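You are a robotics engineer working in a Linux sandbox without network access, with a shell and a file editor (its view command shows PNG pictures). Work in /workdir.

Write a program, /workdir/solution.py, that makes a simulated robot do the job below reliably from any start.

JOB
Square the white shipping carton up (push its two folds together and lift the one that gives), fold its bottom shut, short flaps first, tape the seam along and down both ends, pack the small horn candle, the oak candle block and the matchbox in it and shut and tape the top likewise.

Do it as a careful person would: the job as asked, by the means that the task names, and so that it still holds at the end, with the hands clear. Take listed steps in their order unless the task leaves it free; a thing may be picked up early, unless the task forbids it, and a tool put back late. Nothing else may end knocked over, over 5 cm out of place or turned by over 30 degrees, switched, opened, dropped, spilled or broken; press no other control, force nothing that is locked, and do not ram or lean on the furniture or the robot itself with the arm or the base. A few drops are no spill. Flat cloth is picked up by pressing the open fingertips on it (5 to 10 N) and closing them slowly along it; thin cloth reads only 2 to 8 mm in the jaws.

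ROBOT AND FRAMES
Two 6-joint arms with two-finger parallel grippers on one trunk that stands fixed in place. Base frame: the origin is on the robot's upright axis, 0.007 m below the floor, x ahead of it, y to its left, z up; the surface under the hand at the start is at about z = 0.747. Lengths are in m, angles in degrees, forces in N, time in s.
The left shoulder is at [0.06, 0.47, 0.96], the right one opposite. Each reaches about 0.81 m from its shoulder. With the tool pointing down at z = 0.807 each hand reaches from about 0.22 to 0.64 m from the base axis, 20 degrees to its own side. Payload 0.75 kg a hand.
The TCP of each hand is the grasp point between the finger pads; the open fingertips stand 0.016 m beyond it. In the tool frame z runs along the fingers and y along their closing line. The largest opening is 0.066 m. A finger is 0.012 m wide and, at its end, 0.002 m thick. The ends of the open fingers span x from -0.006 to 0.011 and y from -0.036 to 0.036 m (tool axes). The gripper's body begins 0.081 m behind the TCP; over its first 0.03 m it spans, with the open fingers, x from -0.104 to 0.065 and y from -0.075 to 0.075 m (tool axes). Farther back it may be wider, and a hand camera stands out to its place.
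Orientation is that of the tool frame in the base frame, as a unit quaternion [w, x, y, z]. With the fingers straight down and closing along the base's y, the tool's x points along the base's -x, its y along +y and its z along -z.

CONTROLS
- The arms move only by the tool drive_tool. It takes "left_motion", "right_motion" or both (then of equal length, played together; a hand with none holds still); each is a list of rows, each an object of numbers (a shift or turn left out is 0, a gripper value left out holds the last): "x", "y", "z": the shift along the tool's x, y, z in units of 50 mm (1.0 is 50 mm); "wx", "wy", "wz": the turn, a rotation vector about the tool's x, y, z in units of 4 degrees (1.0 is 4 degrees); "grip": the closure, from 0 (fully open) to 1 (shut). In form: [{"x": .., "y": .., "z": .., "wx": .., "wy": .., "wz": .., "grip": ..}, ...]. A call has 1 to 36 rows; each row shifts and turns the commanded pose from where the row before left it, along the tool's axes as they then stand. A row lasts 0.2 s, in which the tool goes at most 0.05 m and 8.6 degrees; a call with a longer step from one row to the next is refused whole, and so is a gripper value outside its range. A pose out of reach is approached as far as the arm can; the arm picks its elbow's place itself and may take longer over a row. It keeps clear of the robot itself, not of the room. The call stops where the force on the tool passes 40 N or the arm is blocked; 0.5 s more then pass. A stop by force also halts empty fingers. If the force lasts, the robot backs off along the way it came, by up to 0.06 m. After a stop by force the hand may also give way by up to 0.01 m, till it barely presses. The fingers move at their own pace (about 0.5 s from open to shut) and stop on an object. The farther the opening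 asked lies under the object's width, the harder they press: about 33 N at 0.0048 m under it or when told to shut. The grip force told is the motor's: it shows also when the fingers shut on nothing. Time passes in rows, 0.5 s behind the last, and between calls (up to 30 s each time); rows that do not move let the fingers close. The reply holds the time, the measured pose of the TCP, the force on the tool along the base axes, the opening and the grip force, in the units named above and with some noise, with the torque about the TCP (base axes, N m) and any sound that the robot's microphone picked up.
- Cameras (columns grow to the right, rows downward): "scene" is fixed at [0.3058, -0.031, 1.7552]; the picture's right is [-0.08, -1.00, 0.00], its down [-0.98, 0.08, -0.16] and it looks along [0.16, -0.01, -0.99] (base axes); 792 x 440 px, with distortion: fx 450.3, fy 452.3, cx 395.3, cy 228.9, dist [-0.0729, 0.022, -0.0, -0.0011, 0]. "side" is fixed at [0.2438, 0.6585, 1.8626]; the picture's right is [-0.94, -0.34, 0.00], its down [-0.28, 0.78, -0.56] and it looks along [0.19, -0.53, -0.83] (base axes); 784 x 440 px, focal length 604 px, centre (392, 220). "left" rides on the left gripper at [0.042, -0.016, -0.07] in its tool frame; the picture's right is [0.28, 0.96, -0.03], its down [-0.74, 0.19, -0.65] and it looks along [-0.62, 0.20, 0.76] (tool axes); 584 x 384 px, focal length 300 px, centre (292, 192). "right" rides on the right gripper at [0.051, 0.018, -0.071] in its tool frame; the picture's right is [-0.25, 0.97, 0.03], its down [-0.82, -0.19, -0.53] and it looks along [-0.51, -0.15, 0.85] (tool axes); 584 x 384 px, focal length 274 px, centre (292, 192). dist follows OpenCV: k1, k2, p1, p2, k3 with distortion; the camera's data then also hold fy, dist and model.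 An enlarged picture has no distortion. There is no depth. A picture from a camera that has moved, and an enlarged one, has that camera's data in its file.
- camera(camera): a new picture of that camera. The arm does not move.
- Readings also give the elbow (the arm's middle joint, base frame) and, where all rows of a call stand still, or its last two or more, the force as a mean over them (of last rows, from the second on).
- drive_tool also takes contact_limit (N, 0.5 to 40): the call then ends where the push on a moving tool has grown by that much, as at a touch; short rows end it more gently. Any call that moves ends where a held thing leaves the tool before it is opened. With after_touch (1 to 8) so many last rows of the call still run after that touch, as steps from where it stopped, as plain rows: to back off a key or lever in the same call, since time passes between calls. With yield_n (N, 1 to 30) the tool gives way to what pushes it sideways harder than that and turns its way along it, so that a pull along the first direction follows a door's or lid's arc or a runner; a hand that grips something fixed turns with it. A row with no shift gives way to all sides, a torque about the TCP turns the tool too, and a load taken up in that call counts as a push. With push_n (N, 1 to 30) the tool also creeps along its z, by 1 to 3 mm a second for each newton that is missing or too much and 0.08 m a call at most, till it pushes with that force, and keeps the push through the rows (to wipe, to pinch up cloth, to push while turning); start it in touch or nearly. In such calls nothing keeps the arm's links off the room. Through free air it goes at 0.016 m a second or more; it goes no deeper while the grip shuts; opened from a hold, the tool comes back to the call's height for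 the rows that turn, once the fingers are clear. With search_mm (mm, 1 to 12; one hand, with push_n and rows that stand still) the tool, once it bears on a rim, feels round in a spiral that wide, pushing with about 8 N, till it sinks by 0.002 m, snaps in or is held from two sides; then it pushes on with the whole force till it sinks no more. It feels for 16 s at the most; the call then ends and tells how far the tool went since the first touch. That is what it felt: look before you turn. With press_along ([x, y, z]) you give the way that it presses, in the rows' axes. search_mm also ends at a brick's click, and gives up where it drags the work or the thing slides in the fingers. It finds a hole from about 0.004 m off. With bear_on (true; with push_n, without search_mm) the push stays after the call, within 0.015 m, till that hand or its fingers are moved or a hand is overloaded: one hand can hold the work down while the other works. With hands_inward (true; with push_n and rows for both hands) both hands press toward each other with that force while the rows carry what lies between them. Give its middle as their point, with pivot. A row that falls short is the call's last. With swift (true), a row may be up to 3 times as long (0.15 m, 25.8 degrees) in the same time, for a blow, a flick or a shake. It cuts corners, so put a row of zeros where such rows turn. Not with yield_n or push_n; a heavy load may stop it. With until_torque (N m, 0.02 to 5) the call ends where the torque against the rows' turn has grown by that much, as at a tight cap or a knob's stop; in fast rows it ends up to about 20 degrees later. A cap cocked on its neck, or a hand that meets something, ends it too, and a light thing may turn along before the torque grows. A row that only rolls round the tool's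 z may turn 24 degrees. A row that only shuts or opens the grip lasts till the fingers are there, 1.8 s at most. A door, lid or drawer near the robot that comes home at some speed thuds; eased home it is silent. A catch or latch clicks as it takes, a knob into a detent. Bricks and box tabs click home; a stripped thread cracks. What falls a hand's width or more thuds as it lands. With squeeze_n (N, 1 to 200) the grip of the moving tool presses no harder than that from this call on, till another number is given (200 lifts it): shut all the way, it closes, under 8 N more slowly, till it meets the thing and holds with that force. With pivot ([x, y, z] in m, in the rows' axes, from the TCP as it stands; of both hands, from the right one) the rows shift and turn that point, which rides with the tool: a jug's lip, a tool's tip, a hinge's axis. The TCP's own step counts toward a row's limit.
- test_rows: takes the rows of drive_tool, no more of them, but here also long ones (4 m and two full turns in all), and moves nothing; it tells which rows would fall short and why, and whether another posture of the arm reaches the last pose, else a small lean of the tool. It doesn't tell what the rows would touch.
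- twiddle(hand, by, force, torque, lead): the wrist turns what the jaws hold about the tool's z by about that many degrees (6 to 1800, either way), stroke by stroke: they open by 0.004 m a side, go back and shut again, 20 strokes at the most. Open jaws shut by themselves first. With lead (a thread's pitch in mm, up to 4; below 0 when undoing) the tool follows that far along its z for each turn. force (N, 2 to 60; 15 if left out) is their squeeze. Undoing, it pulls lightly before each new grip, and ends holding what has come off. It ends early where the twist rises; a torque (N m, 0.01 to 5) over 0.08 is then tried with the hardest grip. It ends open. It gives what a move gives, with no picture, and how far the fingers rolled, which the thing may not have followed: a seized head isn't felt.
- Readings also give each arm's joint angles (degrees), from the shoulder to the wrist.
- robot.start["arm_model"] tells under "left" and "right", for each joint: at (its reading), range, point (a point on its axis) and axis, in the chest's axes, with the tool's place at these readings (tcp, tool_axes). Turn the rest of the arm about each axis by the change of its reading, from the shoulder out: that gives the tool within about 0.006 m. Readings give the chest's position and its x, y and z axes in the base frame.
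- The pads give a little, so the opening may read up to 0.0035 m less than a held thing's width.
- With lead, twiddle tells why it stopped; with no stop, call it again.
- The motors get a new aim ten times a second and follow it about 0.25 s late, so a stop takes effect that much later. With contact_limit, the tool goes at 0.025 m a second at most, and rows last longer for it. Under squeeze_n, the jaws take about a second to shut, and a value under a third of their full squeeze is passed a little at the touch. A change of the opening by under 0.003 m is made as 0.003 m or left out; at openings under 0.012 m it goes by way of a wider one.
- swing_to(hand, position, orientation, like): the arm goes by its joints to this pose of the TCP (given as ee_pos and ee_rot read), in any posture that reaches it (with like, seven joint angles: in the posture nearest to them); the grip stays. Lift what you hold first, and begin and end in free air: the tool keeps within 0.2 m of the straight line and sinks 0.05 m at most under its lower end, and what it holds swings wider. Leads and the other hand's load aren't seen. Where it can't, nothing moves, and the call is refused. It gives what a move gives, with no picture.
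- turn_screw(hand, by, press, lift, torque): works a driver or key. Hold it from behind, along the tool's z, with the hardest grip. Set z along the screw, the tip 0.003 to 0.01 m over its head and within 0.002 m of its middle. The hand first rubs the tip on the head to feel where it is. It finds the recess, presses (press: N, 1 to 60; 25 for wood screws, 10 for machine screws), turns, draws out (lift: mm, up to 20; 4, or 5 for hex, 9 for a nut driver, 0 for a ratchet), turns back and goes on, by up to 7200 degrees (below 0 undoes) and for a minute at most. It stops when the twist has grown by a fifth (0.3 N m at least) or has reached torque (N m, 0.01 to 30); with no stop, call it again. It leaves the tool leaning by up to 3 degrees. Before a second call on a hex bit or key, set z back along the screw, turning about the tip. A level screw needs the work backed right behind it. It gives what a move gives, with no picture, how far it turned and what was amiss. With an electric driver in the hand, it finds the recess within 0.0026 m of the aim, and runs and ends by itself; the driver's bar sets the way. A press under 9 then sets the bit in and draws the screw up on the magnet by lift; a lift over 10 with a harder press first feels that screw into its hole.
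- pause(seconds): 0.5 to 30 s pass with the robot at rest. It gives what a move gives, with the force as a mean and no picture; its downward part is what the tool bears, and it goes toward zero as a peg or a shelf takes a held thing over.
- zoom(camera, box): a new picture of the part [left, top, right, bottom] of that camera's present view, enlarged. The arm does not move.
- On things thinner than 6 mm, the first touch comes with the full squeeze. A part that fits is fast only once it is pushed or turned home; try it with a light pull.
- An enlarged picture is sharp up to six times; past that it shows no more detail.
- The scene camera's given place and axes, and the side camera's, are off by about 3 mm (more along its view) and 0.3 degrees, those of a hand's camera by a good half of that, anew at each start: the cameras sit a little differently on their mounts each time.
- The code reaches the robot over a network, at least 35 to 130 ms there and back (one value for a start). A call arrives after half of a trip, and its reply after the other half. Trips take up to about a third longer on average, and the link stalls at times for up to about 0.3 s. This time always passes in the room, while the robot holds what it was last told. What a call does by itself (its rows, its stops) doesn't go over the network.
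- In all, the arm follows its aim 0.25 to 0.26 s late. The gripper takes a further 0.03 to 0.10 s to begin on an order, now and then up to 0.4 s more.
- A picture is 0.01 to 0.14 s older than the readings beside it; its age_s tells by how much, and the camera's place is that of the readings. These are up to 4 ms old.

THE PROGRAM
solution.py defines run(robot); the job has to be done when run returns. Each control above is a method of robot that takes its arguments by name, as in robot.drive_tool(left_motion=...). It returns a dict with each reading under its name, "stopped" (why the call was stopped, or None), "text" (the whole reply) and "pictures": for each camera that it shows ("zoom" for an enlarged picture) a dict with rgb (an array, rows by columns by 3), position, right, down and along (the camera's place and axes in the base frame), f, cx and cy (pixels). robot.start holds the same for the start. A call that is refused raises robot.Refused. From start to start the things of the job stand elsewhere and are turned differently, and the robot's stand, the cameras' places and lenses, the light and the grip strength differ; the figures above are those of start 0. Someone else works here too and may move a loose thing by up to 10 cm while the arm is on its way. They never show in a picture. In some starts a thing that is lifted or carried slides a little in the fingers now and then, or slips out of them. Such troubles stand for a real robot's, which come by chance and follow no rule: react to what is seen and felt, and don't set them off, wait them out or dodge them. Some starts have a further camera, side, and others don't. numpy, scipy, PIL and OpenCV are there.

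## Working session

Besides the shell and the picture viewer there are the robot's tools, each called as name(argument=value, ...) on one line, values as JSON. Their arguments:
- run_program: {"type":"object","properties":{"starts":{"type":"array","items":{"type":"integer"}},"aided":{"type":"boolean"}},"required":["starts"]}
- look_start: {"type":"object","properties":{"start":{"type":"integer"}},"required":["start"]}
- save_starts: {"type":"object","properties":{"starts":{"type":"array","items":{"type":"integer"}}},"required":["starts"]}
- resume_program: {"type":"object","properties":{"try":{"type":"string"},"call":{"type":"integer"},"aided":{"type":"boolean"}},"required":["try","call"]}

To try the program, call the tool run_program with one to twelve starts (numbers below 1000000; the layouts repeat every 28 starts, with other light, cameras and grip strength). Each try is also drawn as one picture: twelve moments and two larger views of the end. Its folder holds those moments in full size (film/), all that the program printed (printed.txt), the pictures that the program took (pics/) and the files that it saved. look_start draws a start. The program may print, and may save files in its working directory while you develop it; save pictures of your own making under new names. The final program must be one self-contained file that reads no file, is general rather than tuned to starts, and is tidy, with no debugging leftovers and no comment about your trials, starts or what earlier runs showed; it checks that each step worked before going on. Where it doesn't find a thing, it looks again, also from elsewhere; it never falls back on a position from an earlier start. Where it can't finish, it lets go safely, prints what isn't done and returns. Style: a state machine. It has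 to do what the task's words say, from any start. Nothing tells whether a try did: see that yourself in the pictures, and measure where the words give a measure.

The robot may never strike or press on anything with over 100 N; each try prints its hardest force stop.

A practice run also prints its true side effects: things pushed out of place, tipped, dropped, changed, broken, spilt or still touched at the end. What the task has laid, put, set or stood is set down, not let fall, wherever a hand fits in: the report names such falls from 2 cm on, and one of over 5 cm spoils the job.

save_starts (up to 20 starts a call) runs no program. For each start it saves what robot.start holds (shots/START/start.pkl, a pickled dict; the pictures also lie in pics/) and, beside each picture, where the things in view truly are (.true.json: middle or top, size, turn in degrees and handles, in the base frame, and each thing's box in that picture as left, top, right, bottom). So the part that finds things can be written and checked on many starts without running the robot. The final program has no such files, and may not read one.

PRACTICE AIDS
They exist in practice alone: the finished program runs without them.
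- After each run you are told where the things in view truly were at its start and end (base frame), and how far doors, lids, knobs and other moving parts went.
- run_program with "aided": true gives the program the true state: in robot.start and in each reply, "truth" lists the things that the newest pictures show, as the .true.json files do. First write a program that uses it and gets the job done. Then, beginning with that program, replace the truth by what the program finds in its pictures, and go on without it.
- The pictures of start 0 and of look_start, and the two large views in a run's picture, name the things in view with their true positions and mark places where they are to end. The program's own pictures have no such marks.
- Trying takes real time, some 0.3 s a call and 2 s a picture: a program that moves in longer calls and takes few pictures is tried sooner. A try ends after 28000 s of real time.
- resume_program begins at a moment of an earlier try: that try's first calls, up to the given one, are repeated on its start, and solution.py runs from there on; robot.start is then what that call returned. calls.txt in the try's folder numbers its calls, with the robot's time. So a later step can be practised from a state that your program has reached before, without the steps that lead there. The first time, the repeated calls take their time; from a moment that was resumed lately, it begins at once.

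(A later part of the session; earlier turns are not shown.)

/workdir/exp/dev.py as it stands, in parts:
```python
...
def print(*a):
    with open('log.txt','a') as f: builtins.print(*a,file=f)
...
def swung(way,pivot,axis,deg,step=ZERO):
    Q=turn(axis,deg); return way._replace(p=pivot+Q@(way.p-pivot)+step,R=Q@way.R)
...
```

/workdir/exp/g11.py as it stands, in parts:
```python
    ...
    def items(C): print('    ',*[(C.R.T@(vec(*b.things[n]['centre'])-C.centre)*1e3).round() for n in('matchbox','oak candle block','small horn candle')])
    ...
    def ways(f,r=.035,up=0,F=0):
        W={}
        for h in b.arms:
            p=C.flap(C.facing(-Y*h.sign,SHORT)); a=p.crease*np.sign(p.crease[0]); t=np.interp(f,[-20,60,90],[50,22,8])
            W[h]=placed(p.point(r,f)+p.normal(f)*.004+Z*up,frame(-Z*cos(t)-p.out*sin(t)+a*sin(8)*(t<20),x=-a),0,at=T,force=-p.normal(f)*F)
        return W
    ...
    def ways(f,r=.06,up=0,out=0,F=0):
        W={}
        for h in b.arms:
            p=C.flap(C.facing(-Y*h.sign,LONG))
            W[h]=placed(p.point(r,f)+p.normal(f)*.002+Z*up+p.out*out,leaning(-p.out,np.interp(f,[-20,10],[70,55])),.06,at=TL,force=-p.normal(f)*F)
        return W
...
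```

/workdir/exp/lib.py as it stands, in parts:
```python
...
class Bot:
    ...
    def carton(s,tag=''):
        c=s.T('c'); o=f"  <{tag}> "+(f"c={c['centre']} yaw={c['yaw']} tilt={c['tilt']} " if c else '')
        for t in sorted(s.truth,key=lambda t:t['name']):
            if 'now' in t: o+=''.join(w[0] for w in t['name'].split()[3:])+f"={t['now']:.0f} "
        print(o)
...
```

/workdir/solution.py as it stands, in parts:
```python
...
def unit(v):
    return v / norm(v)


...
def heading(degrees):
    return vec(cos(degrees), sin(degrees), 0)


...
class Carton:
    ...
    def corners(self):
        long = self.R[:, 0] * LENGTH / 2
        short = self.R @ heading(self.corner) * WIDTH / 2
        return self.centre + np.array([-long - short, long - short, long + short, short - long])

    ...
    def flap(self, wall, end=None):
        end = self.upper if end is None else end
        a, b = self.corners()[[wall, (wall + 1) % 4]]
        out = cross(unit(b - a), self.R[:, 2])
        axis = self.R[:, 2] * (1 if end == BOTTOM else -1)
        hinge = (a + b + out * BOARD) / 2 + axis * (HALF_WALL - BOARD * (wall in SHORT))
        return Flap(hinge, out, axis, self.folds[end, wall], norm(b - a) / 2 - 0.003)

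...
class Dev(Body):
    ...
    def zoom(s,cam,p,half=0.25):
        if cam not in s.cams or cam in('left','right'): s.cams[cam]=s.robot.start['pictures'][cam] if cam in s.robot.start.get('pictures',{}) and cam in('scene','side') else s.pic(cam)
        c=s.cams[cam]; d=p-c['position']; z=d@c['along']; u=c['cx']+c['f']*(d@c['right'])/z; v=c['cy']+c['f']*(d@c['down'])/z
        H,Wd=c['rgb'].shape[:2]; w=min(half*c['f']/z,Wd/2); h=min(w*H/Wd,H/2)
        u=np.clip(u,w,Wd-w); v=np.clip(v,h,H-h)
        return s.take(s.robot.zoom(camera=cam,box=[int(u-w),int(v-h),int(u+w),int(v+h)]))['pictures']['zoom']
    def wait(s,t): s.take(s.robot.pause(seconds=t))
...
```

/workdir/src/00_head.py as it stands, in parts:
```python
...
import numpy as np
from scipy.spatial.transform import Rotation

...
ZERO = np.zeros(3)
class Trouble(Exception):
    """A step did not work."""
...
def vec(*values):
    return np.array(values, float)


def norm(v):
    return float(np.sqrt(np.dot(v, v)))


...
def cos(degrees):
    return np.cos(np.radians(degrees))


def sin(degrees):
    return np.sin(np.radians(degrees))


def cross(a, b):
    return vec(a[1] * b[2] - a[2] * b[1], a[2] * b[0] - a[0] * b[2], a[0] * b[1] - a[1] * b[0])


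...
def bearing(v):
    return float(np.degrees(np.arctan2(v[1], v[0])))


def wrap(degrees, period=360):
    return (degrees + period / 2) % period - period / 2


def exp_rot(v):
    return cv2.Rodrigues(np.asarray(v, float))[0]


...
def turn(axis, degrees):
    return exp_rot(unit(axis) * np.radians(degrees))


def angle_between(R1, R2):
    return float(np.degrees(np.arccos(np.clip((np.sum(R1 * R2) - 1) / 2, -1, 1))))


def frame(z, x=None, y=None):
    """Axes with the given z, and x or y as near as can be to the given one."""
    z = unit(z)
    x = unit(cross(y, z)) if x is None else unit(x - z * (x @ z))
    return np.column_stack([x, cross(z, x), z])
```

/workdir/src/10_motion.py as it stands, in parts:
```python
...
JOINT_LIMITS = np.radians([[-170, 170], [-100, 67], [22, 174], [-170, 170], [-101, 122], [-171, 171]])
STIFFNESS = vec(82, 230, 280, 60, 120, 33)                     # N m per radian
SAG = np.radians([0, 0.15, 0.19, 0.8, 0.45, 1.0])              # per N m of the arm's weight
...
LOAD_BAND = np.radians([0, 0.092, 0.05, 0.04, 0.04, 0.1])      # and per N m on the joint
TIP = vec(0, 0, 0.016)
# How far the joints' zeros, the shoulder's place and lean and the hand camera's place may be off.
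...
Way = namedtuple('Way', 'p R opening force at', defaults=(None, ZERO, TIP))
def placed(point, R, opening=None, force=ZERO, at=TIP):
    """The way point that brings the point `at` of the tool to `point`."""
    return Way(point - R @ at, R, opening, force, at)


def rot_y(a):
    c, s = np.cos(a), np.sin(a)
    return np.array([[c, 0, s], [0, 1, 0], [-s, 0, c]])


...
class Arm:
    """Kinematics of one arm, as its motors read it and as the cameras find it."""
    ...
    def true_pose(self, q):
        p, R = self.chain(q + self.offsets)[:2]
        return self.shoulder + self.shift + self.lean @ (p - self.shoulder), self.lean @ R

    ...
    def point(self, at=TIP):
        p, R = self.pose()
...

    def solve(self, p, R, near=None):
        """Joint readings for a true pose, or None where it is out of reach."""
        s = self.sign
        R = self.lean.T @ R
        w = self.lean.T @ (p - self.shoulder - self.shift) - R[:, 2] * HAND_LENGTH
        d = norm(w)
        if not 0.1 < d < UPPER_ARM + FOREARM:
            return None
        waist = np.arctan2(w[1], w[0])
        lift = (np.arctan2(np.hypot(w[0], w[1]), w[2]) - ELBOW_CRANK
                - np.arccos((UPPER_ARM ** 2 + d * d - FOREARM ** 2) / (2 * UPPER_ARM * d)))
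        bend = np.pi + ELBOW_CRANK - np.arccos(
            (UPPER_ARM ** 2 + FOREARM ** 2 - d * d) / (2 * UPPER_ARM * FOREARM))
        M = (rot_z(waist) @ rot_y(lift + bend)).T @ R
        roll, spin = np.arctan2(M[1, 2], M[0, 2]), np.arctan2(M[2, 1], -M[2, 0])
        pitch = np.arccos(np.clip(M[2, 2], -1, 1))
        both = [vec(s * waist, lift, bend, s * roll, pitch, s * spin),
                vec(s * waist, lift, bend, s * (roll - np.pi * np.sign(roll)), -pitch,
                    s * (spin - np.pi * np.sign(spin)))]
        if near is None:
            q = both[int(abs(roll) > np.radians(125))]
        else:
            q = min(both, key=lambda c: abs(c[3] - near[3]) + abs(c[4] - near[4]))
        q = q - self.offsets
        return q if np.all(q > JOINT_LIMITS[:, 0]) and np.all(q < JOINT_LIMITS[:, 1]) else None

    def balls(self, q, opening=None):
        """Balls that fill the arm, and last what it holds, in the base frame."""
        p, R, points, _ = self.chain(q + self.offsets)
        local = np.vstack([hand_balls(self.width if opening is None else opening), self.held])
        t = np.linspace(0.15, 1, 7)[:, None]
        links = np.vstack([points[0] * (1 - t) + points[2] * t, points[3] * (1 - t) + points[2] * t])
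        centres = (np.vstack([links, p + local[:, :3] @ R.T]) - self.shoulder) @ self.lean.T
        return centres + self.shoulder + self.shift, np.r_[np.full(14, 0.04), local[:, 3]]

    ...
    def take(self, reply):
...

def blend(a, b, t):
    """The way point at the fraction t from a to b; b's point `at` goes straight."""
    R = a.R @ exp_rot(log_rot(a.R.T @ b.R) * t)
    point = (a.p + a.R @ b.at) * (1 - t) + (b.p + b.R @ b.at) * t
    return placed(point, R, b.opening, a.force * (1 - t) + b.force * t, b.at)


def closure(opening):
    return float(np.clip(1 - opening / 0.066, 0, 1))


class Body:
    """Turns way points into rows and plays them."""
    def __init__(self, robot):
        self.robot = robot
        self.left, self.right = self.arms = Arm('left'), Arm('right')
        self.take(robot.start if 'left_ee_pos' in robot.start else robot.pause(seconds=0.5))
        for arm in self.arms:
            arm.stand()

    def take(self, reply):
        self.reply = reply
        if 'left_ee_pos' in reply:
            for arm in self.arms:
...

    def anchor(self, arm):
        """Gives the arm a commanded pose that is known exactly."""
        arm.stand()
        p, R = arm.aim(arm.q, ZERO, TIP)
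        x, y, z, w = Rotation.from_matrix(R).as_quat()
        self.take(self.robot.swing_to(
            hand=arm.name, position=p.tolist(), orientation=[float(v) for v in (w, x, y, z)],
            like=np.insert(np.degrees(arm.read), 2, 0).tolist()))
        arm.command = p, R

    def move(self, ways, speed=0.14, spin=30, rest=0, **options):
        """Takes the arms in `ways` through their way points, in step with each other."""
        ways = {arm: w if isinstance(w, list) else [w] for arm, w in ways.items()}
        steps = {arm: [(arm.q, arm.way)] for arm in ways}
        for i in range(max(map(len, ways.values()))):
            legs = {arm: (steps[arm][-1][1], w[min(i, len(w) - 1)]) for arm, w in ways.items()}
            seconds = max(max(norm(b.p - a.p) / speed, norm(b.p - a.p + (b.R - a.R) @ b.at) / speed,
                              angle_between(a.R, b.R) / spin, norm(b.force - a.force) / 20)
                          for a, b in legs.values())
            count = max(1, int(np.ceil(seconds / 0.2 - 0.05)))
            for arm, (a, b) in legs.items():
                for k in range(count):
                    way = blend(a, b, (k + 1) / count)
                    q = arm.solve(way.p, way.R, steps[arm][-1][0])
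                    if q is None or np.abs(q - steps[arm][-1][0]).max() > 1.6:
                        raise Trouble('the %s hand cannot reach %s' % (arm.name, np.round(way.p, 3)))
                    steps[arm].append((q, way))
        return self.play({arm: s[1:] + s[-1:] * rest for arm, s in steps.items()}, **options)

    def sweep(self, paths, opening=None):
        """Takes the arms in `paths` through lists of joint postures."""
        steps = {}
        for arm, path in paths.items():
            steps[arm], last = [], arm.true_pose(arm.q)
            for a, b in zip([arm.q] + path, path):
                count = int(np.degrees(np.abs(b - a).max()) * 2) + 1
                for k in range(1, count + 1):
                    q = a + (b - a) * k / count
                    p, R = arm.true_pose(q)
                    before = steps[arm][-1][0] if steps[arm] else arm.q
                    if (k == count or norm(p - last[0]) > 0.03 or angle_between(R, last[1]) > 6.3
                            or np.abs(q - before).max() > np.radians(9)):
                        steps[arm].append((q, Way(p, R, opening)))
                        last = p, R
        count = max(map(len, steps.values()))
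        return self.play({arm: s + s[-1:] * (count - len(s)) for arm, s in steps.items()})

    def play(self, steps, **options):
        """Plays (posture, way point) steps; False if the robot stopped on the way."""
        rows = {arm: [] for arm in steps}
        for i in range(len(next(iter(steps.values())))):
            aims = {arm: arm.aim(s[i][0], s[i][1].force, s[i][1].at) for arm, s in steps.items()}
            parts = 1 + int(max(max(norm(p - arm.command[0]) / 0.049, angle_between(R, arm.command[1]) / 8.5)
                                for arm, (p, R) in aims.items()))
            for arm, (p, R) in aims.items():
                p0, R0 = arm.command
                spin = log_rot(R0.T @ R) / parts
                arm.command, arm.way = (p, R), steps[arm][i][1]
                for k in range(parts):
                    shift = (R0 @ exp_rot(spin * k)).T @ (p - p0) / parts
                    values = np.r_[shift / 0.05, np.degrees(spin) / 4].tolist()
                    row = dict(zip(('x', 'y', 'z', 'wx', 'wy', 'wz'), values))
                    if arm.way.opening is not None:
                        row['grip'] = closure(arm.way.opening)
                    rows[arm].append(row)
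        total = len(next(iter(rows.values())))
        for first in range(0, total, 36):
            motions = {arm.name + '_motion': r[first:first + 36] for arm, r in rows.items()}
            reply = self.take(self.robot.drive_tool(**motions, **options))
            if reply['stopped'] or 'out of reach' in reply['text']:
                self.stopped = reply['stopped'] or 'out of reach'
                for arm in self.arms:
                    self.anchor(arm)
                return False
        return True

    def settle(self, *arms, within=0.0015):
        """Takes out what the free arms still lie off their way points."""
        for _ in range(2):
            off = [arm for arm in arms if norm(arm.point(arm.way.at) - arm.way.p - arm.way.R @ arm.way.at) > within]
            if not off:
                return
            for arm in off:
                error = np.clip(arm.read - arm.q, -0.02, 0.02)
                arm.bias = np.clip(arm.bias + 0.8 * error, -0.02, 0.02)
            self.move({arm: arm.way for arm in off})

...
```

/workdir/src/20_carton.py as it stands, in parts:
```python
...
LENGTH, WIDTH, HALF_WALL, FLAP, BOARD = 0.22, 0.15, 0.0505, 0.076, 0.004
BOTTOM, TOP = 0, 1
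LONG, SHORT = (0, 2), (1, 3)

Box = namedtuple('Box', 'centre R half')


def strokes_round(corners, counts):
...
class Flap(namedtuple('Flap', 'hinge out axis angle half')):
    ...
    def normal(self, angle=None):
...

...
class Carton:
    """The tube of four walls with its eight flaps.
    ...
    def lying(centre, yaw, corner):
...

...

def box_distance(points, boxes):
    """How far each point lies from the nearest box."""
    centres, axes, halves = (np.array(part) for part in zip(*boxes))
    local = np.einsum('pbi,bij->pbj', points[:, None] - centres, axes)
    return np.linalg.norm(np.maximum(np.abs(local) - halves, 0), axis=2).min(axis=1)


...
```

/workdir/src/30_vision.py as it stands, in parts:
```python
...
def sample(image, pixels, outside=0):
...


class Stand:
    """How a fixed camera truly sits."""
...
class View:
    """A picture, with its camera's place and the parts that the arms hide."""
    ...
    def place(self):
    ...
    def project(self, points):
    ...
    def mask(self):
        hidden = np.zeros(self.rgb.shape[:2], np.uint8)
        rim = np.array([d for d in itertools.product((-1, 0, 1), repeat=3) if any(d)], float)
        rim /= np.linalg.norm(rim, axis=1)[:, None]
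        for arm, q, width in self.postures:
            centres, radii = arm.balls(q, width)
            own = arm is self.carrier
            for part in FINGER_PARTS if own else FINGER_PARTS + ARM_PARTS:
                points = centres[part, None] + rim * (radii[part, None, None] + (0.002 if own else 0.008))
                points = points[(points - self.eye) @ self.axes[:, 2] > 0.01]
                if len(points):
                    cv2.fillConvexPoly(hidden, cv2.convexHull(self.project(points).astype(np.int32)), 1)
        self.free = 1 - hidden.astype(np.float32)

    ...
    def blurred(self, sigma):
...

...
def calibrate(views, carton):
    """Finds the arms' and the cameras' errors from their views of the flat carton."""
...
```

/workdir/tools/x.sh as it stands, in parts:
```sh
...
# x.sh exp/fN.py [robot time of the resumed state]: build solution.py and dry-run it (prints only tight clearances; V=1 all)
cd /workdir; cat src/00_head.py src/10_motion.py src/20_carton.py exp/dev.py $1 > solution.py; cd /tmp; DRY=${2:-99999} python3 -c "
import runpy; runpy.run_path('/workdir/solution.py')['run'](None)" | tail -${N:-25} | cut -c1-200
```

View /workdir/v/a.jpg

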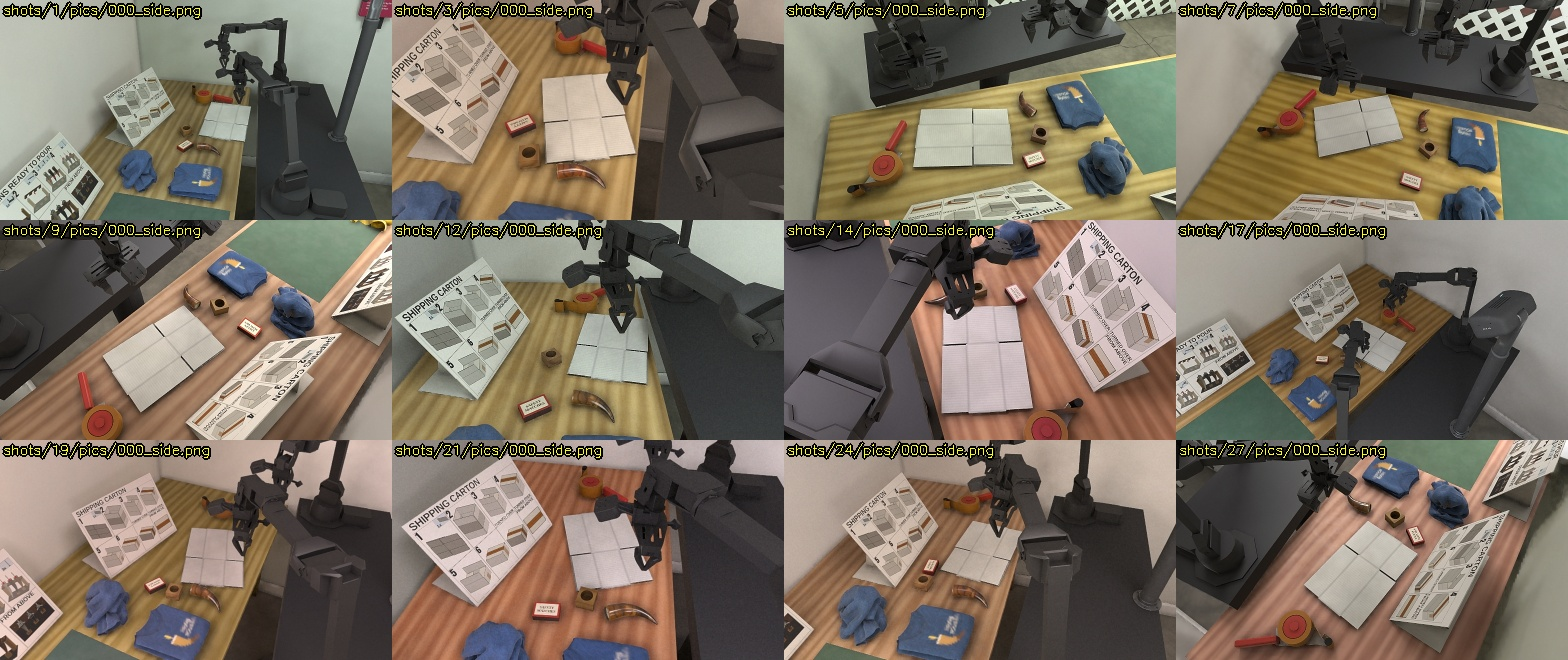

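```bash
cd /workdir && df -h /workdir | tail -1; du -sh runs; ls runs/043_start72 runs/043_start72/pics | head -30; head -5 runs/043_start72/calls.txt; python3 -c "
import pickle,numpy as np
for s in range(28):
    st=pickle.load(open(f'shots/{s}/start.pkl','rb')); P=st['pictures']
    print(s,*[(np.round(P[c]['position'],2).tolist(),round(P[c]['f'])) for c in('scene','side')],np.round(st['left_ee_pos'],2),np.round(st['right_ee_pos'],2))
print(st.keys(), P['left'].keys()); print(st['text'][-600:])
"
```

```text
/dev/vda        252G  2.0G   80G   3% /
517M	runs
runs/043_start72:
calls.txt
film
film.png
log.txt
pics
printed.txt
solution.py
state.pkl

runs/043_start72/pics:
496_zoom.json
496_zoom.png
497_scene.json
497_scene.png
498_scene.json
498_scene.png
500_scene.json
500_scene.png
503_scene.json
503_scene.png
506_scene.json
506_scene.png
508_scene.json
508_scene.png
511_scene.json
511_scene.png
519_scene.json
519_scene.png
523_scene.json
1 0.8 s swing_to
2 1.6 s swing_to
3 5.3 s drive_tool
4 6.5 s drive_tool
5 7.3 s drive_tool
0 ([0.31, -0.03, 1.76], 450) ([0.24, 0.66, 1.86], 604) [0.26 0.12 1.09] [ 0.33 -0.11  1.01]
1 ([0.38, 0.7, 1.27], 592) ([0.25, 1.31, 1.72], 604) [0.28 0.06 1.04] [ 0.39 -0.27  1.06]
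2 ([0.04, 0.68, 1.24], 563) ([0.76, 0.48, 1.52], 521) [0.34 0.24 1.05] [ 0.28 -0.04  1.08]
3 ([0.29, -0.15, 1.73], 430) ([0.24, 0.5, 1.42], 604) [0.28 0.07 1.07] [ 0.36 -0.22  0.99]
4 ([0.14, -0.23, 1.73], 449) ([0.33, 0.83, 1.58], 604) [0.35 0.03 0.96] [ 0.41 -0.28  0.99]
5 ([0.15, 0.55, 1.09], 586) ([0.85, -0.38, 1.58], 476) [0.29 0.05 1.04] [ 0.36 -0.38  1.05]
6 ([0.21, -0.09, 1.72], 504) ([0.26, 0.83, 1.53], 604) [0.35 0.06 0.97] [ 0.33 -0.25  1.06]
7 ([0.15, -0.09, 1.71], 420) ([0.87, 0.02, 1.59], 434) [0.26 0.12 1.07] [ 0.39 -0.2   0.99]
8 ([-0.11, 0.56, 1.21], 592) ([-0.43, 0.59, 2.11], 604) [0.4  0.3  1.07] [ 0.33 -0.12  1.03]
9 ([0.26, 0.16, 1.65], 558) ([0.78, -0.39, 1.56], 501) [0.33 0.11 1.  ] [ 0.32 -0.15  1.01]
10 ([0.6, -0.19, 1.76], 384) ([0.32, 0.44, 1.52], 502) [0.28 0.09 1.06] [ 0.37 -0.19  0.99]
11 ([0.3, 0.01, 1.76], 410) ([0.08, 0.94, 1.52], 604) [0.33 0.12 1.03] [ 0.33 -0.13  1.02]
12 ([0.28, -0.23, 1.75], 485) ([0.41, 0.56, 1.35], 545) [0.35 0.04 1.02] [ 0.43 -0.41  1.05]
13 ([-0.14, 0.41, 1.16], 564) ([0.82, -0.4, 1.59], 451) [0.34 0.09 1.  ] [ 0.36 -0.25  1.01]
14 ([-0.17, 0.46, 1.19], 574) ([0.23, -0.56, 1.57], 604) [0.39 0.14 0.97] [ 0.31 -0.18  1.07]
15 ([0.24, -0.12, 1.74], 424) ([-0.21, 0.64, 2.15], 604) [0.35 0.07 0.99] [ 0.4  -0.25  1.03]
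16 ([0.32, 0.15, 1.71], 445) ([0.12, 0.6, 1.34], 532) [0.26 0.13 1.08] [ 0.28 -0.07  1.09]
17 ([0.06, 0.65, 1.13], 580) ([-0.27, 0.68, 2.14], 604) [0.35 0.05 0.96] [ 0.39 -0.31  0.99]
18 ([0.89, 0.64, 1.15], 567) ([0.16, 0.65, 1.33], 604) [0.35 0.23 1.06] [ 0.33 -0.11  1.02]
19 ([-0.21, -0.5, 1.13], 575) ([0.24, 0.84, 1.63], 604) [0.33 0.14 1.06] [ 0.26 -0.12  1.08]
20 ([0.21, 0.68, 1.22], 538) ([0.79, 0.41, 1.46], 496) [0.37 0.19 1.02] [ 0.38 -0.16  0.98]
21 ([-0.26, -0.46, 1.21], 586) ([0.4, 0.54, 1.48], 559) [0.34 0.11 1.02] [ 0.31 -0.16  1.05]
22 ([0.13, 0.76, 1.11], 575) ([0.81, 0.57, 1.43], 529) [0.35 0.23 1.02] [ 0.34 -0.09  0.97]
23 ([0.57, 1.46, 1.48], 586) ([-0.13, 0.87, 1.35], 604) [0.33 0.72 1.06] [ 0.27 -0.1   1.09]
24 ([0.88, 0.5, 1.18], 548) ([0.11, 0.8, 1.6], 604) [0.27 0.09 1.08] [ 0.39 -0.25  1.01]
25 ([0.1, 0.72, 1.05], 598) ([0.58, 0.63, 1.43], 533) [0.33 0.14 1.  ] [ 0.27 -0.1   1.06]
26 ([0.29, 0.65, 1.2], 586) ([-0.11, 0.57, 1.73], 604) [0.34 0.1  0.99] [ 0.32 -0.16  1.02]
27 ([-0.04, 0.92, 1.25], 586) ([0.7, -0.64, 1.67], 539) [0.38 0.63 1.03] [ 0.34 -0.24  1.03]
dict_keys(['stopped', 'text', 'clock', 'left_ee_pos', 'left_ee_rot', 'left_ft_force', 'left_ft_torque', 'left_width', 'left_gripper_force', 'left_joint angles', 'left_elbow', 'right_ee_pos', 'right_ee_rot', 'right_ft_force', 'right_ft_torque', 'right_width', 'right_gripper_force', 'right_joint angles', 'right_elbow', 'chest position', 'chest axes', 'pictures', 'arm_model']) dict_keys(['position', 'right', 'down', 'along', 'f', 'cx', 'cy', 'age_s', 'rgb'])
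ft_ft_force: [0.2, -0.3, 0.2]
left_ft_torque: [0.03, -0.01, 0.0]
left_width: 0.066
left_gripper_force: 0.0
left_joint angles: [-27.0, 1.9, 0.0, 93.4, 0.0, 86.2, -26.9]
left_elbow: [0.1219, 0.502, 1.2581]
right_ee_pos: [0.3439, -0.2369, 1.0278]
right_ee_rot: [-0.007, -0.003, 1.0, -0.006]
right_ft_force: [0.1, 0.6, 1.0]
right_ft_torque: [-0.03, 0.03, 0.0]
right_width: 0.066
right_gripper_force: 0.0
right_joint angles: [39.4, 2.5, 0.0, 93.2, -0.1, 85.4, 39.1]
right_elbow: [0.116, -0.4239, 1.257]
chest position: [-0.0001, 0.0, 0.9602]
chest axes: [[1.0, 0.0, 0.0], [0.0, 1.0, 0.0], [0.0, 0.0, 1.0]]
```

```bash
cd /workdir && python3 - <<'E'
import re
c=open('src/20_carton.py').read()
i=c.index('\n\ndef box_distance'); tail=c[i:]; c=c[:i]
c=c.replace("\nBox = namedtuple('Box', 'centre R half')\n","")
open('src/20_carton.py','w').write(c)
h=open('src/00_head.py').read()
h+='''

def leaning(toward, lean):
    """Axes of a hand that points down and `lean` degrees toward that side, its bulky back up."""
    return frame(toward * sin(lean) - Z * cos(lean), y=cross(Z, toward))


def level(v):
    return v * (X + Y)


Box = namedtuple('Box', 'centre R half')
'''+tail+'''

def ball_gap(a, b):
    return float((cdist(a[:, :3], b[:, :3]) - a[:, 3:] - b[:, 3]).min())


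def box_gap(balls, boxes):
    return float((box_distance(balls[:, :3], boxes) - balls[:, 3]).min()) if boxes else 1.0
'''
h=h.replace("from scipy.spatial.transform","from scipy.spatial.distance import cdist\nfrom scipy.spatial.transform")
h=h.replace("""    return np.linalg.norm(np.maximum(np.abs(local) - halves, 0), axis=2).min(axis=1)""","""    beyond = np.abs(local) - halves
    return (np.linalg.norm(np.maximum(beyond, 0), axis=2) + np.minimum(beyond.max(axis=2), 0)).min(axis=1)""").replace("How far each point lies from the nearest box","How far each point lies outside the nearest box")
open('src/00_head.py','w').write(h)

m=open('src/10_motion.py').read()
a=m.index("        both = [vec(s * waist"); b=m.index("        return q if np.all")
m=m[:a]+"        q = vec(s * waist, lift, bend, s * roll, pitch, s * spin) - self.offsets\n"+m[b:]
m=m.replace("def solve(self, p, R, near=None):","def solve(self, way):").replace("R = self.lean.T @ R\n        w = self.lean.T @ (p - self.shoulder","R = self.lean.T @ way.R\n        w = self.lean.T @ (way.p - self.shoulder")
m=m.replace("        return centres + self.shoulder + self.shift, np.r_[np.full(14, 0.04), local[:, 3]]","        return np.c_[centres + self.shoulder + self.shift, np.r_[np.full(14, 0.04), local[:, 3]]]")
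m=m.replace('''    def balls(self, q, opening=None):''','''    def ease(self, way):
        """How many degrees the joints stay from their limits, from a stretched elbow and from a straight wrist."""
        q = self.solve(way)
        return -90 if q is None else float(np.degrees(np.minimum(q - EASY_RANGE[:, 0], EASY_RANGE[:, 1] - q).min()))

    def balls(self, q, opening=None):''')
m=m.replace("STIFFNESS = ","EASY_RANGE = np.radians([[-165, 165], [-95, 64], [38, 170], [-165, 165], [10, 119], [-166, 166]])\nSTIFFNESS = ",1)
m=m.replace('''def rot_y(a):''','''def swung(way, pivot, axis, degrees, step=ZERO):
    Q = turn(axis, degrees)
    return way._replace(p=pivot + Q @ (way.p - pivot) + step, R=Q @ way.R)


def backed(way, distance, step=ZERO):
    """The way point drawn back along the fingers, pressing on nothing."""
    return way._replace(p=way.p - way.R[:, 2] * distance + step, force=ZERO)


def rot_y(a):''')
i=m.index("\n\ndef blend(a, b, t)")
open('src/10_motion.py','w').write(m[:i])
open('src/40_body.py','w').write('''

# ---------------------------------------------------------------- moving

PLATFORM = Box(vec(-0.33, 0, 0.33), np.eye(3), vec(0.5, 1, 0.5))
CLUTTER = 0.075   # nothing that lies on the table is higher
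OUTSIDE = -0.56   # the right arm does not swing out beyond its shoulder
'''+m[i:])
b=open('src/40_body.py').read()
b=b.replace("arm.solve(way.p, way.R, steps[arm][-1][0])","arm.solve(way)")
b=b.replace("""        self.left, self.right = self.arms = Arm('left'), Arm('right')
""","""        self.left, self.right = self.arms = Arm('left'), Arm('right')
        self.table = 0.742
        self.carton = self.reply = None
""")
b=b.replace("""                self.stopped = reply['stopped'] or 'out of reach'
                for arm in self.arms:
                    self.anchor(arm)
                return False
""","""                for arm in self.arms:
                    self.anchor(arm)
                if reply['stopped'] and 'contact_limit' in options:
                    return False
                raise Trouble(reply['stopped'] or 'a pose was out of reach')
""").replace("False if the robot stopped on the way","False if a move that feels its way met something")
b=b.replace("""                error = np.clip(arm.read - arm.q, -0.02, 0.02)
                arm.bias = np.clip(arm.bias + 0.8 * error, -0.02, 0.02)
""","""                arm.bias = np.clip(arm.bias + 0.8 * (arm.read - arm.q), -0.02, 0.02)
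                arm.q = arm.read
""")
b+='''
    def slack(self, arm, q):
        """The room that a posture has to spare toward each thing that a travelling arm keeps off."""
        other = self.right if arm is self.left else self.left
        balls = arm.balls(q)
        return vec(box_gap(balls[7:], [PLATFORM]) - 0.015,
                   np.min(balls[:, 2] - balls[:, 3]) - self.table - CLUTTER,
                   np.min(balls[:, 1] - balls[:, 3]) - OUTSIDE,
                   box_gap(balls, self.carton and self.carton.boxes) - 0.025,
                   ball_gap(balls, other.balls(other.q)) - 0.03,
                   ball_gap(balls[:10], balls[14:]) - 0.005)

    def route(self, arm, goal):
        """Postures by which the arm gets to the posture `goal` without touching anything."""
        ends = [(arm.balls(q), self.slack(arm, q)) for q in (arm.q, goal)]

        def clear(q):
            balls = arm.balls(q)
            needed = np.min([slack + 0.12 * np.abs(balls - end).max() for end, slack in ends], axis=0)
            return np.all(self.slack(arm, q) > np.minimum(needed, 0) - 0.004)

        def length(*path):
            return sum(np.abs(arm.balls(a) - arm.balls(b)).max() + 0.05 * norm(a - b) for a, b in zip(path, path[1:]))

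        def passable(*path):
            return all(clear(a + (b - a) * t) for a, b in zip(path, path[1:])
                       for t in np.linspace(0, 1, int(length(a, b) / 0.02) + 3)[1:-1])

        if passable(arm.q, goal):
            return [goal]
        dice = np.random.default_rng(0)
        for spread in (0.05, 0.1, 0.17):
            near = [], []
            for side, q in zip(near * 40, [arm.q, goal] * 40):
                p, R = arm.true_pose(q)
                via = arm.solve(Way(p + (dice.normal(size=3) * 0.7 + Z * 0.7 - R[:, 2] * 0.5) * spread,
                                    exp_rot(dice.normal(size=3) * spread * 2) @ R))
                if via is not None and passable(q, via):
                    side.append(via)
            paths = [[q] for q in near[0] + near[1]] + [[a, b] for a in near[0][:10] for b in near[1][:10]]
            for path in sorted(paths, key=lambda vias: length(arm.q, *vias, goal)):
                if passable(*path) and passable(arm.q, path[0]) and passable(path[-1], goal):
                    return path + [goal]
        raise Trouble('the %s arm finds no free way' % arm.name)

    def travel(self, ways):
        """Takes one arm after the other through free air to its way point."""
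        for arm, way in ways.items():
            goal = arm.solve(way)
            if goal is None:
                raise Trouble('the %s hand cannot reach %s' % (arm.name, np.round(way.p, 3)))
            arm.bias = np.zeros(6)
            self.sweep(arm, self.route(arm, goal), way.opening)
            arm.way = way
'''
a=b.index("    def sweep(self"); e=b.index("    def play(self")
b=b[:a]+'''    def sweep(self, arm, path, opening):
        """Takes the arm through a list of postures."""
        steps, last = [], arm.q
        pace = 0.6 if len(arm.held) else 1
        for a, b in zip([arm.q] + path, path):
            count = int(np.degrees(np.abs(b - a).max()) * 2) + 1
            for k in range(1, count + 1):
                q = a + (b - a) * k / count
                (p, R), (p0, R0) = arm.true_pose(q), arm.true_pose(last)
                if k == count or max(norm(p - p0) / 0.03, angle_between(R, R0) / 6.3, max(abs(q - last)) / 0.16) > pace:
                    steps.append((q, Way(p, R, opening)))
                    last = q
        self.play({arm: steps})

'''+b[e:]
open('src/40_body.py','w').write(b)

v=open('src/30_vision.py').read()
v=v.replace("centres, radii = arm.balls(q, width)","balls = arm.balls(q, width)").replace("points = centres[part, None] + rim * (radii[part, None, None] + (0.002 if own else 0.008))","points = balls[part, None, :3] + rim * (balls[part, None, 3:] + (0.003 if own else 0.008))")
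v+='''

# A plan of the table, in which things are searched for.
CELL = 0.003
PLAN = np.stack(np.meshgrid(np.arange(0.14, 0.8, CELL), np.arange(-0.85, 0.9, CELL), 0, indexing='ij'), -1)[:, :, 0]


def cells(points):
    """The columns and rows of points in the plan."""
    return ((points - PLAN[0, 0]) / CELL)[..., 1::-1]


def plan_pictures(views, height, blur=0.7):
    """What each view shows of a level plane, and where it shows it."""
    for view in views:
        pixels = view.project(PLAN + Z * height)
        yield sample(view.blurred(blur), pixels), (sample(view.free, pixels) > 0.99).astype(np.float32)


def find_flat(views, table):
    """The two ways in which the flat carton may lie on the whitest rectangle of its size."""
    total, weight = 0, 0.3
    for colours, shown in plan_pictures(views, table + 0.01):
        white = colours @ Carton.ink
        if shown.sum() > 2000:
            low, high = np.percentile(white[shown > 0], [15, 93])
            total = total + shown * np.clip((white - low) / max(high - low, 0.3) - 0.55, -0.4, 0.4)
            weight = weight + shown
    white = (total / weight).astype(np.float32)
    offsets = np.stack(np.mgrid[-95:96, -95:96], -1) * CELL
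    reachable = (PLAN[..., 0] > 0.28) & (PLAN[..., 0] < 0.62) & (np.abs(PLAN[..., 1]) < 0.45)
    found = []
    for yaw in range(-150, 30, 5):
        beyond = np.max(np.abs(offsets @ turn(Z, yaw)[:2, :2]) - [(LENGTH + WIDTH) / 2, HALF_WALL + FLAP], axis=2)
        inside, around = beyond < 0, (beyond > 0) & (beyond < 0.04)
        score = cv2.filter2D(white, -1, inside / inside.sum() - 0.8 * around / around.sum()) * reachable
        found.append((score.max(), yaw, PLAN.reshape(-1, 3)[score.argmax()]))
    _, yaw, centre = max(found, key=lambda f: f[0])
    return [Carton.lying(centre + Z * (table + FLAT_HEIGHT), yaw + k, FLAT_CORNER) for k in (0, 180)]
'''
open('src/30_vision.py','w').write(v)
c=open('src/20_carton.py').read()
c=c.replace("BOTTOM, TOP = 0, 1","FLAT_CORNER, FLAT_HEIGHT = 2.0, 0.0066   # the flat carton gapes a little; the height of its middle\nBOTTOM, TOP = 0, 1")
open('src/20_carton.py','w').write(c)
E
python3 - <<'E'
exec(open('/workdir/tools/env.py').read())
L=pickle.load(open('/workdir/shots/lay.pkl','rb'))
print([(t['name'][22:],t.get('now'),t['centre'][2]) for t in L[0]['things'] if 'wall' in t['name']])
for s in range(28):
    st=pickle.load(open(f'/workdir/shots/{s}/start.pkl','rb'))
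    class R: start=st
    b=Body(R); car=dict(left=b.left,right=b.right,scene=Stand(),side=Stand())
    V={n:View(p,car[n],b.arms) for n,p in st['pictures'].items()}
    O,u,a=L[s]['flat']; o=f'{s} '
    for names in (['left','right','scene','side'],['left','right','scene']):
        t=time.time(); C=find_flat([V[n] for n in names],.742)[0]
        o+=f"{((C.centre-O-.185*u)[:2]*1e3).round()} {wrap(bearing(C.R[:,0])-bearing(u)):.0f} "
    print(o,end='| ')
print(time.time()-t)
E
```

```text
[('left wall', 2.0, 0.755), ('back wall', 178.0, 0.758)]
0 [-1. -2.] 0 [-1. -5.] 0 | 1 [2. 1.] -2 [2. 4.] -2 | 2 [7. 5.] 3 [7. 8.] 3 | 3 [ 1. -2.] 2 [ 4. -2.] 2 | 4 [-4.  4.] 1 [-7.  4.] 1 | 5 [ 1. -1.] 3 [ 4. -4.] 3 | 6 [ 4. -3.] -0 [10. -3.] 5 | 7 [-0.  3.] -1 [-3.  9.] -1 | 8 [-6.  4.] 0 [-3. -2.] 0 | 9 [ 1. -2.] 2 [ 1. -2.] 2 | 10 [ 1. -0.] 1 [ 4. -3.] 1 | 11 [-6.  4.] 1 [-9.  1.] 1 | 12 [-2. -4.] -1 [-2. -7.] -1 | 13 [-1.  6.] -2 [2. 6.] 3 | 14 [6. 2.] 1 [0. 8.] 6 | 15 [-2.  2.] 2 [-5.  8.] -3 | 16 [ 4. -2.] 1 [4. 1.] 1 | 17 [-6.  0.] -2 [3. 6.] -2 | 18 [ 0. 14.] -2 [ 3. 11.] -2 | 19 [-4. 11.] -2 [-7. 14.] -2 | 20 [1. 8.] -2 [-2. 14.] 3 | 21 [2. 2.] 1 [2. 2.] 1 | 22 [-0.  2.] -0 [-0.  2.] -0 | 23 [ -2. -24.] -1 [ -2. -27.] -1 | 24 [ 8. -6.] 3 [ 5. -6.] 3 | 25 [-2.  1.] -0 [4. 4.] 5 | 26 [-3. 12.] 4 [-0. 21.] -1 | 27 [-4.  5.] -1 [-4.  8.] -1 | 0.3175532817840576
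```

```bash
cd /workdir
cat > src/50_watch.py <<'E'


# ---------------------------------------------------------------- looking

class Watch(Body):
    """Takes pictures and keeps track of where things are."""

    def __init__(self, robot):
        super().__init__(robot)
        self.stands = {name: Stand() for name in robot.start['pictures'] if name in ('scene', 'side')}
        carriers = dict(self.stands, left=self.left, right=self.right)
        self.survey = [View(picture, carriers[name], self.arms) for name, picture in robot.start['pictures'].items()]
        self.mounts = {view.carrier: view.mount for view in self.survey}

    def hand_views(self, *arms):
        self.wait(0.5)
        return [View(self.take(self.robot.camera(camera=arm.name))['pictures'][arm.name], arm, self.arms)
                for arm in arms]

    def room_views(self, target=None, radius=0.2):
        """Pictures from the fixed cameras, enlarged round the target if there is one."""
        views = []
        for name, stand in self.stands.items():
            if target is None:
                views.append(View(self.take(self.robot.camera(camera=name))['pictures'][name], stand, self.arms))
                continue
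            whole = next(view for view in self.survey if view.carrier is stand)
            size = vec(*whole.rgb.shape[1::-1])
            half = size * min(0.5, radius * whole.focal[1] / norm(target - whole.place()) / size[1])
            middle = whole.project(target)
            if np.all(np.abs(middle - size / 2) < size / 2):
                middle = np.clip(middle, half, size - half)
                reply = self.take(self.robot.zoom(camera=name, box=np.r_[middle - half, middle + half].astype(int).tolist()))
                views.append(View(reply['pictures']['zoom'], stand, self.arms))
        return views

    def viewpoints(self, arm, target, distances, leans, spare=0.0):
        """The free poses from which the arm's camera sees the target past its fingers."""
        position, axes = self.mounts[arm]
        gaze = unit(axes[:, 2] - 0.22 * axes[:, 1])
        ways = [placed(target, leaning(heading(toward), lean), OPEN, at=position + gaze * distance)._replace(at=TIP)
                for toward in range(0, 360, 15) for lean in leans for distance in distances]
        return [way for way in ways if arm.ease(way) > 0 and self.slack(arm, arm.solve(way)).min() > spare]

    def tour(self, arm, ways, count):
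        """Pictures from so many of the poses, as different from each other as they can be."""
        if not ways:
            return []
        postures = np.array([arm.solve(way) for way in ways])
        weights = vec(2, 2, 2, 1.5, 1.5, 0.7)
        chosen = [int(np.argmin(np.linalg.norm(postures - np.median(postures, axis=0), axis=1)))]
        while len(chosen) < min(count, len(ways)):
            chosen.append(int(cdist(postures * weights, postures[chosen] * weights).min(axis=1).argmax()))
        views = []
        while chosen:
            nearest = min(chosen, key=lambda i: np.abs(postures[i] - arm.q).max())
            chosen.remove(nearest)
            self.travel({arm: ways[nearest]})
            views += self.hand_views(arm)
        return views

    def look_over(self, arm, target, count):
        return self.tour(arm, self.viewpoints(arm, target, (0.3, 0.38), (-15, 0), 0.02), count)

    def look_round(self):
        """Finds the flat carton, and by it the table's height and the errors of arms and cameras."""
        middle = find_flat(self.survey, self.table)[0].centre
        self.survey += self.look_over(self.left, middle + Y * 0.66, 1)
        self.survey += self.tour(self.right, self.viewpoints(self.right, middle, (0.26, 0.36), (-15, 5, 25), 0.03), 6)
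        self.survey += self.look_over(self.right, middle - Y * 0.28, 2)
        self.survey += self.room_views()
        self.survey += self.look_over(self.left, middle + Y * 0.3 + X * 0.05, 3)
        self.survey += self.tour(self.left, self.viewpoints(
            self.left, middle + Y * 0.08, (0.28, 0.38, 0.48), (-15, 5, 25), 0.03), 5)
        flats = find_flat(self.survey, self.table)
        found = calibrate(self.survey, max(flats, key=lambda flat: calibrate(self.survey, flat).support))
        self.carton, self.table = found.shape, found.shape.centre[2] - FLAT_HEIGHT
        for arm in self.arms:
            arm.way = Way(*arm.true_pose(arm.q))
        return found
E
sed -i 's/^TIP = vec(0, 0, 0.016)/OPEN = 0.066\nTIP = vec(0.004, 0, 0.016)/' src/10_motion.py
sed -i 's#1 - opening / 0.066#1 - opening / OPEN#' src/40_body.py
python3 - <<'E'
b=open('/workdir/src/40_body.py').read()
b=b.replace('''    def anchor(self, arm):''','''    def wait(self, seconds):
        self.take(self.robot.pause(seconds=seconds))

    def anchor(self, arm):''')
open('/workdir/src/40_body.py','w').write(b)
E
cat > exp/dev2.py <<'E'

import pickle, json, builtins, glob, copy, time, os, io, traceback
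from scipy.optimize import least_squares
np.set_printoptions(precision=4, suppress=True, linewidth=220)
def log(*a):
    with open('log.txt','a') as f: builtins.print(*a,file=f)
class _P(pickle.Pickler):
    def persistent_id(s,o):
        if isinstance(o,type) and globals().get(o.__name__) is o: return o.__name__
        if isinstance(o,Rec): return 'ROBOT'
class _U(pickle.Unpickler):
    def persistent_load(s,n): return globals().get(n)
def dump(o,name):
    with open(name,'ab') as f: _P(f).dump(o)
def loadall(name):
    o=[]
    with open(name,'rb') as f:
        while 1:
            try: o.append(_U(f).load())
            except EOFError: return o
def unpack(r):
    return dict(r,pictures={n:dict(p,rgb=cv2.imdecode(p['rgb'],1)) for n,p in r['pictures'].items()})
class Rec:
    """records every call; keeps the newest truth"""
    def __init__(s,robot):
        s.robot=robot; s.start=robot.start; s.Refused=robot.Refused; s.truth={}; s.clock=0; s.n=0; s.note('start',{},robot.start)
    def note(s,name,kw,r):
        s.clock=r.get('clock',s.clock)
        for t in r.get('truth') or []: s.truth[t['name'].replace('white shipping carton','').strip() or 'c']=dict(t,at=s.n)
        if name in('drive_tool','swing_to'): s.moved=s.n
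        if r.get('stopped') and 'contact_limit' not in kw: log('STOPPED',s.n,s.clock,r['stopped'][:130])
        ex=[l for l in r['text'].split('\n') if l.strip() and not l.startswith(('left_','right_','chest','clock','stop','taken')) and 'joints allow' not in l and 'cx and cy' not in l]
        if ex and name!='start': log('  !',s.n,' | '.join(ex)[:200])
        if not hasattr(s.robot,'replay'):
            dump((name,{k:v for k,v in kw.items() if 'motion' not in k},dict(r,pictures={n:dict(p,rgb=cv2.imencode('.png',np.asarray(p['rgb']),[16,1])[1]) for n,p in (r.get('pictures') or {}).items()})),'rec.pkl')
    def __getattr__(s,name):
        if name=='moved': return 0
        if name.startswith('__'): raise AttributeError(name)
        def call(**kw):
            r=getattr(s.robot,name)(**kw); s.n+=1; s.note(name,kw,r); return r
        return call
class Replay:
    replay=True
    class Refused(Exception): pass
    def __init__(s,folder,at=1): s.L=loadall(folder+'/rec.pkl'); s.start=unpack(s.L[0][2]); s.i=at
    def __getattr__(s,name):
        def call(**kw):
            n,_,r=s.L[s.i]; assert n==name,(s.i,n,name); s.i+=1; return unpack(r)
        return call
WN=['front','right','back','left']
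def truecarton(rec,guess):
    T={n:t for n,t in rec.truth.items() if t['at']>rec.moved}
    names=['c','right wall','back wall','left wall']+[f'{w} {e} flap' for e in('bottom','top') for w in WN]
    if sum(n in T for n in names)<3: return None
    folds=guess.folds.copy(); th=guess.corner
    for i,n in enumerate(names):
        if n in T and i>3: folds.flat[i-4]=T[n]['now']
        elif n in T and i: th=180-T[n]['now'] if i==2 else T[n]['now']
    mk=lambda x: Carton(guess.centre+x[:3],exp_rot(x[3:])@guess.R,th,folds)
    def res(x):
        C=mk(x); B=C.boxes; return np.concatenate([B[i].centre-T[n]['centre'] for i,n in enumerate(names) if n in T]+[C.flap((i-4)%4,(i-4)//4).hinge-T[n]['pivot'] for i,n in enumerate(names) if n in T and i>3]+[x[3:]*1e-4])
    return mk(least_squares(res,np.zeros(6)).x)
def cs(C): return f"{(C.centre*1e3).round().astype(int)} y{bearing(C.R[:,0]):.0f} th{C.corner:.0f} {C.folds.round().astype(int).ravel()}"
E
cat > exp/h1.py <<'E'
def run(robot):
    try:
        b=Watch(Rec(robot))
        for a in b.arms: b.anchor(a)
        f=b.look_round()
        dump((b,b.robot.truth),'survey.pkl')
        T=truecarton(b.robot,b.carton)
        log(b.robot.clock,f.support,f.count,cs(b.carton),T and ((b.carton.centre-T.centre)*1e3).round(1))
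    except Exception: log(traceback.format_exc()[-700:])
E
python3 - <<'E'
v=open('/workdir/exp/dev2.py').read()
v+='''
def _gs(s): return dict(s.__dict__,rgb=cv2.imencode('.png',s.rgb,[16,1])[1],contrast=None,blurs={},free=cv2.imencode('.png',s.free.astype(np.uint8))[1])
def _ss(s,d):
    s.__dict__.update(d); s.rgb=cv2.imdecode(s.rgb,1); s.free=cv2.imdecode(s.free,0).astype(np.float32); s.contrast=cv2.transform(np.log(s.rgb.astype(np.float32)+14),CONTRAST)
View.__getstate__=_gs; View.__setstate__=_ss
'''
open('/workdir/exp/dev2.py','w').write(v)
E
cat > tools/b.sh <<'E'
#!/bin/bash
# b.sh [exp file]: builds solution.py from src (+ dev harness + experiment)
cd /workdir; if [ -z "$1" ]; then cat src/*.py > solution.py; else cat src/*.py exp/dev2.py "$@" > solution.py; fi; python3 -m py_compile solution.py; wc -l solution.py
E
chmod +x tools/b.sh
cat >> tools/env.py <<'E'
exec(compile(open('/workdir/exp/dev2.py').read(),'/workdir/exp/dev2.py','exec')); log=print
LAY=pickle.load(open('/workdir/shots/lay.pkl','rb'))
def start(s): return type('R',(),dict(start=pickle.load(open(f'/workdir/shots/{s}/start.pkl','rb'))))
E
python3 - <<'E'
exec(open('/workdir/tools/env.py').read())
class Dry(Watch):
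    rows=0; pics=0
    def play(s,steps,**o):
        for a,st in steps.items():
            s.rows+=len(st); a.q,a.way=st[-1]; a.read=a.q
            s.worst=np.minimum(s.worst,np.min([s.slack(a,q) for q,_ in st],axis=0)); s.far=max(s.far,max((a.balls(q)@[1,0,0,1]).max() for q,_ in st))
    def hand_views(s,*a): s.pics+=1; return []
    def room_views(s,*a): return []
for s in range(0,28,1):
    b=Dry(start(s)); b.worst=np.ones(6); b.far=0; t=time.time()
    try: b.look_round()
    except Trouble as e: print(e)
    print(s,b.rows/5,b.pics,(b.worst*1e3).round(),round(b.far,2),round(time.time()-t,1))
E
```

```text
0 0.0 0 [1000. 1000. 1000. 1000. 1000. 1000.] 0 2.4
1 0.0 0 [1000. 1000. 1000. 1000. 1000. 1000.] 0 2.5
2 0.0 0 [1000. 1000. 1000. 1000. 1000. 1000.] 0 2.5
3 0.0 0 [1000. 1000. 1000. 1000. 1000. 1000.] 0 2.5
4 0.0 0 [1000. 1000. 1000. 1000. 1000. 1000.] 0 2.4
5 0.0 0 [1000. 1000. 1000. 1000. 1000. 1000.] 0 2.4
6 0.0 0 [1000. 1000. 1000. 1000. 1000. 1000.] 0 2.4
7 0.0 0 [1000. 1000. 1000. 1000. 1000. 1000.] 0 2.4
8 0.0 0 [1000. 1000. 1000. 1000. 1000. 1000.] 0 2.5
9 0.0 0 [1000. 1000. 1000. 1000. 1000. 1000.] 0 2.4
10 0.0 0 [1000. 1000. 1000. 1000. 1000. 1000.] 0 2.4
11 0.0 0 [1000. 1000. 1000. 1000. 1000. 1000.] 0 2.4
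12 0.0 0 [1000. 1000. 1000. 1000. 1000. 1000.] 0 2.4
13 0.0 0 [1000. 1000. 1000. 1000. 1000. 1000.] 0 2.5
14 0.0 0 [1000. 1000. 1000. 1000. 1000. 1000.] 0 2.5
15 0.0 0 [1000. 1000. 1000. 1000. 1000. 1000.] 0 2.4
16 0.0 0 [1000. 1000. 1000. 1000. 1000. 1000.] 0 2.5
17 0.0 0 [1000. 1000. 1000. 1000. 1000. 1000.] 0 2.4
18 0.0 0 [1000. 1000. 1000. 1000. 1000. 1000.] 0 2.5
19 0.0 0 [1000. 1000. 1000. 1000. 1000. 1000.] 0 2.5
20 0.0 0 [1000. 1000. 1000. 1000. 1000. 1000.] 0 2.5
21 0.0 0 [1000. 1000. 1000. 1000. 1000. 1000.] 0 2.4
22 0.0 0 [1000. 1000. 1000. 1000. 1000. 1000.] 0 2.4
23 0.0 0 [1000. 1000. 1000. 1000. 1000. 1000.] 0 2.4
24 0.0 0 [1000. 1000. 1000. 1000. 1000. 1000.] 0 2.4
25 0.0 0 [1000. 1000. 1000. 1000. 1000. 1000.] 0 2.5
26 0.0 0 [1000. 1000. 1000. 1000. 1000. 1000.] 0 2.4
27 0.0 0 [1000. 1000. 1000. 1000. 1000. 1000.] 0 2.4
```

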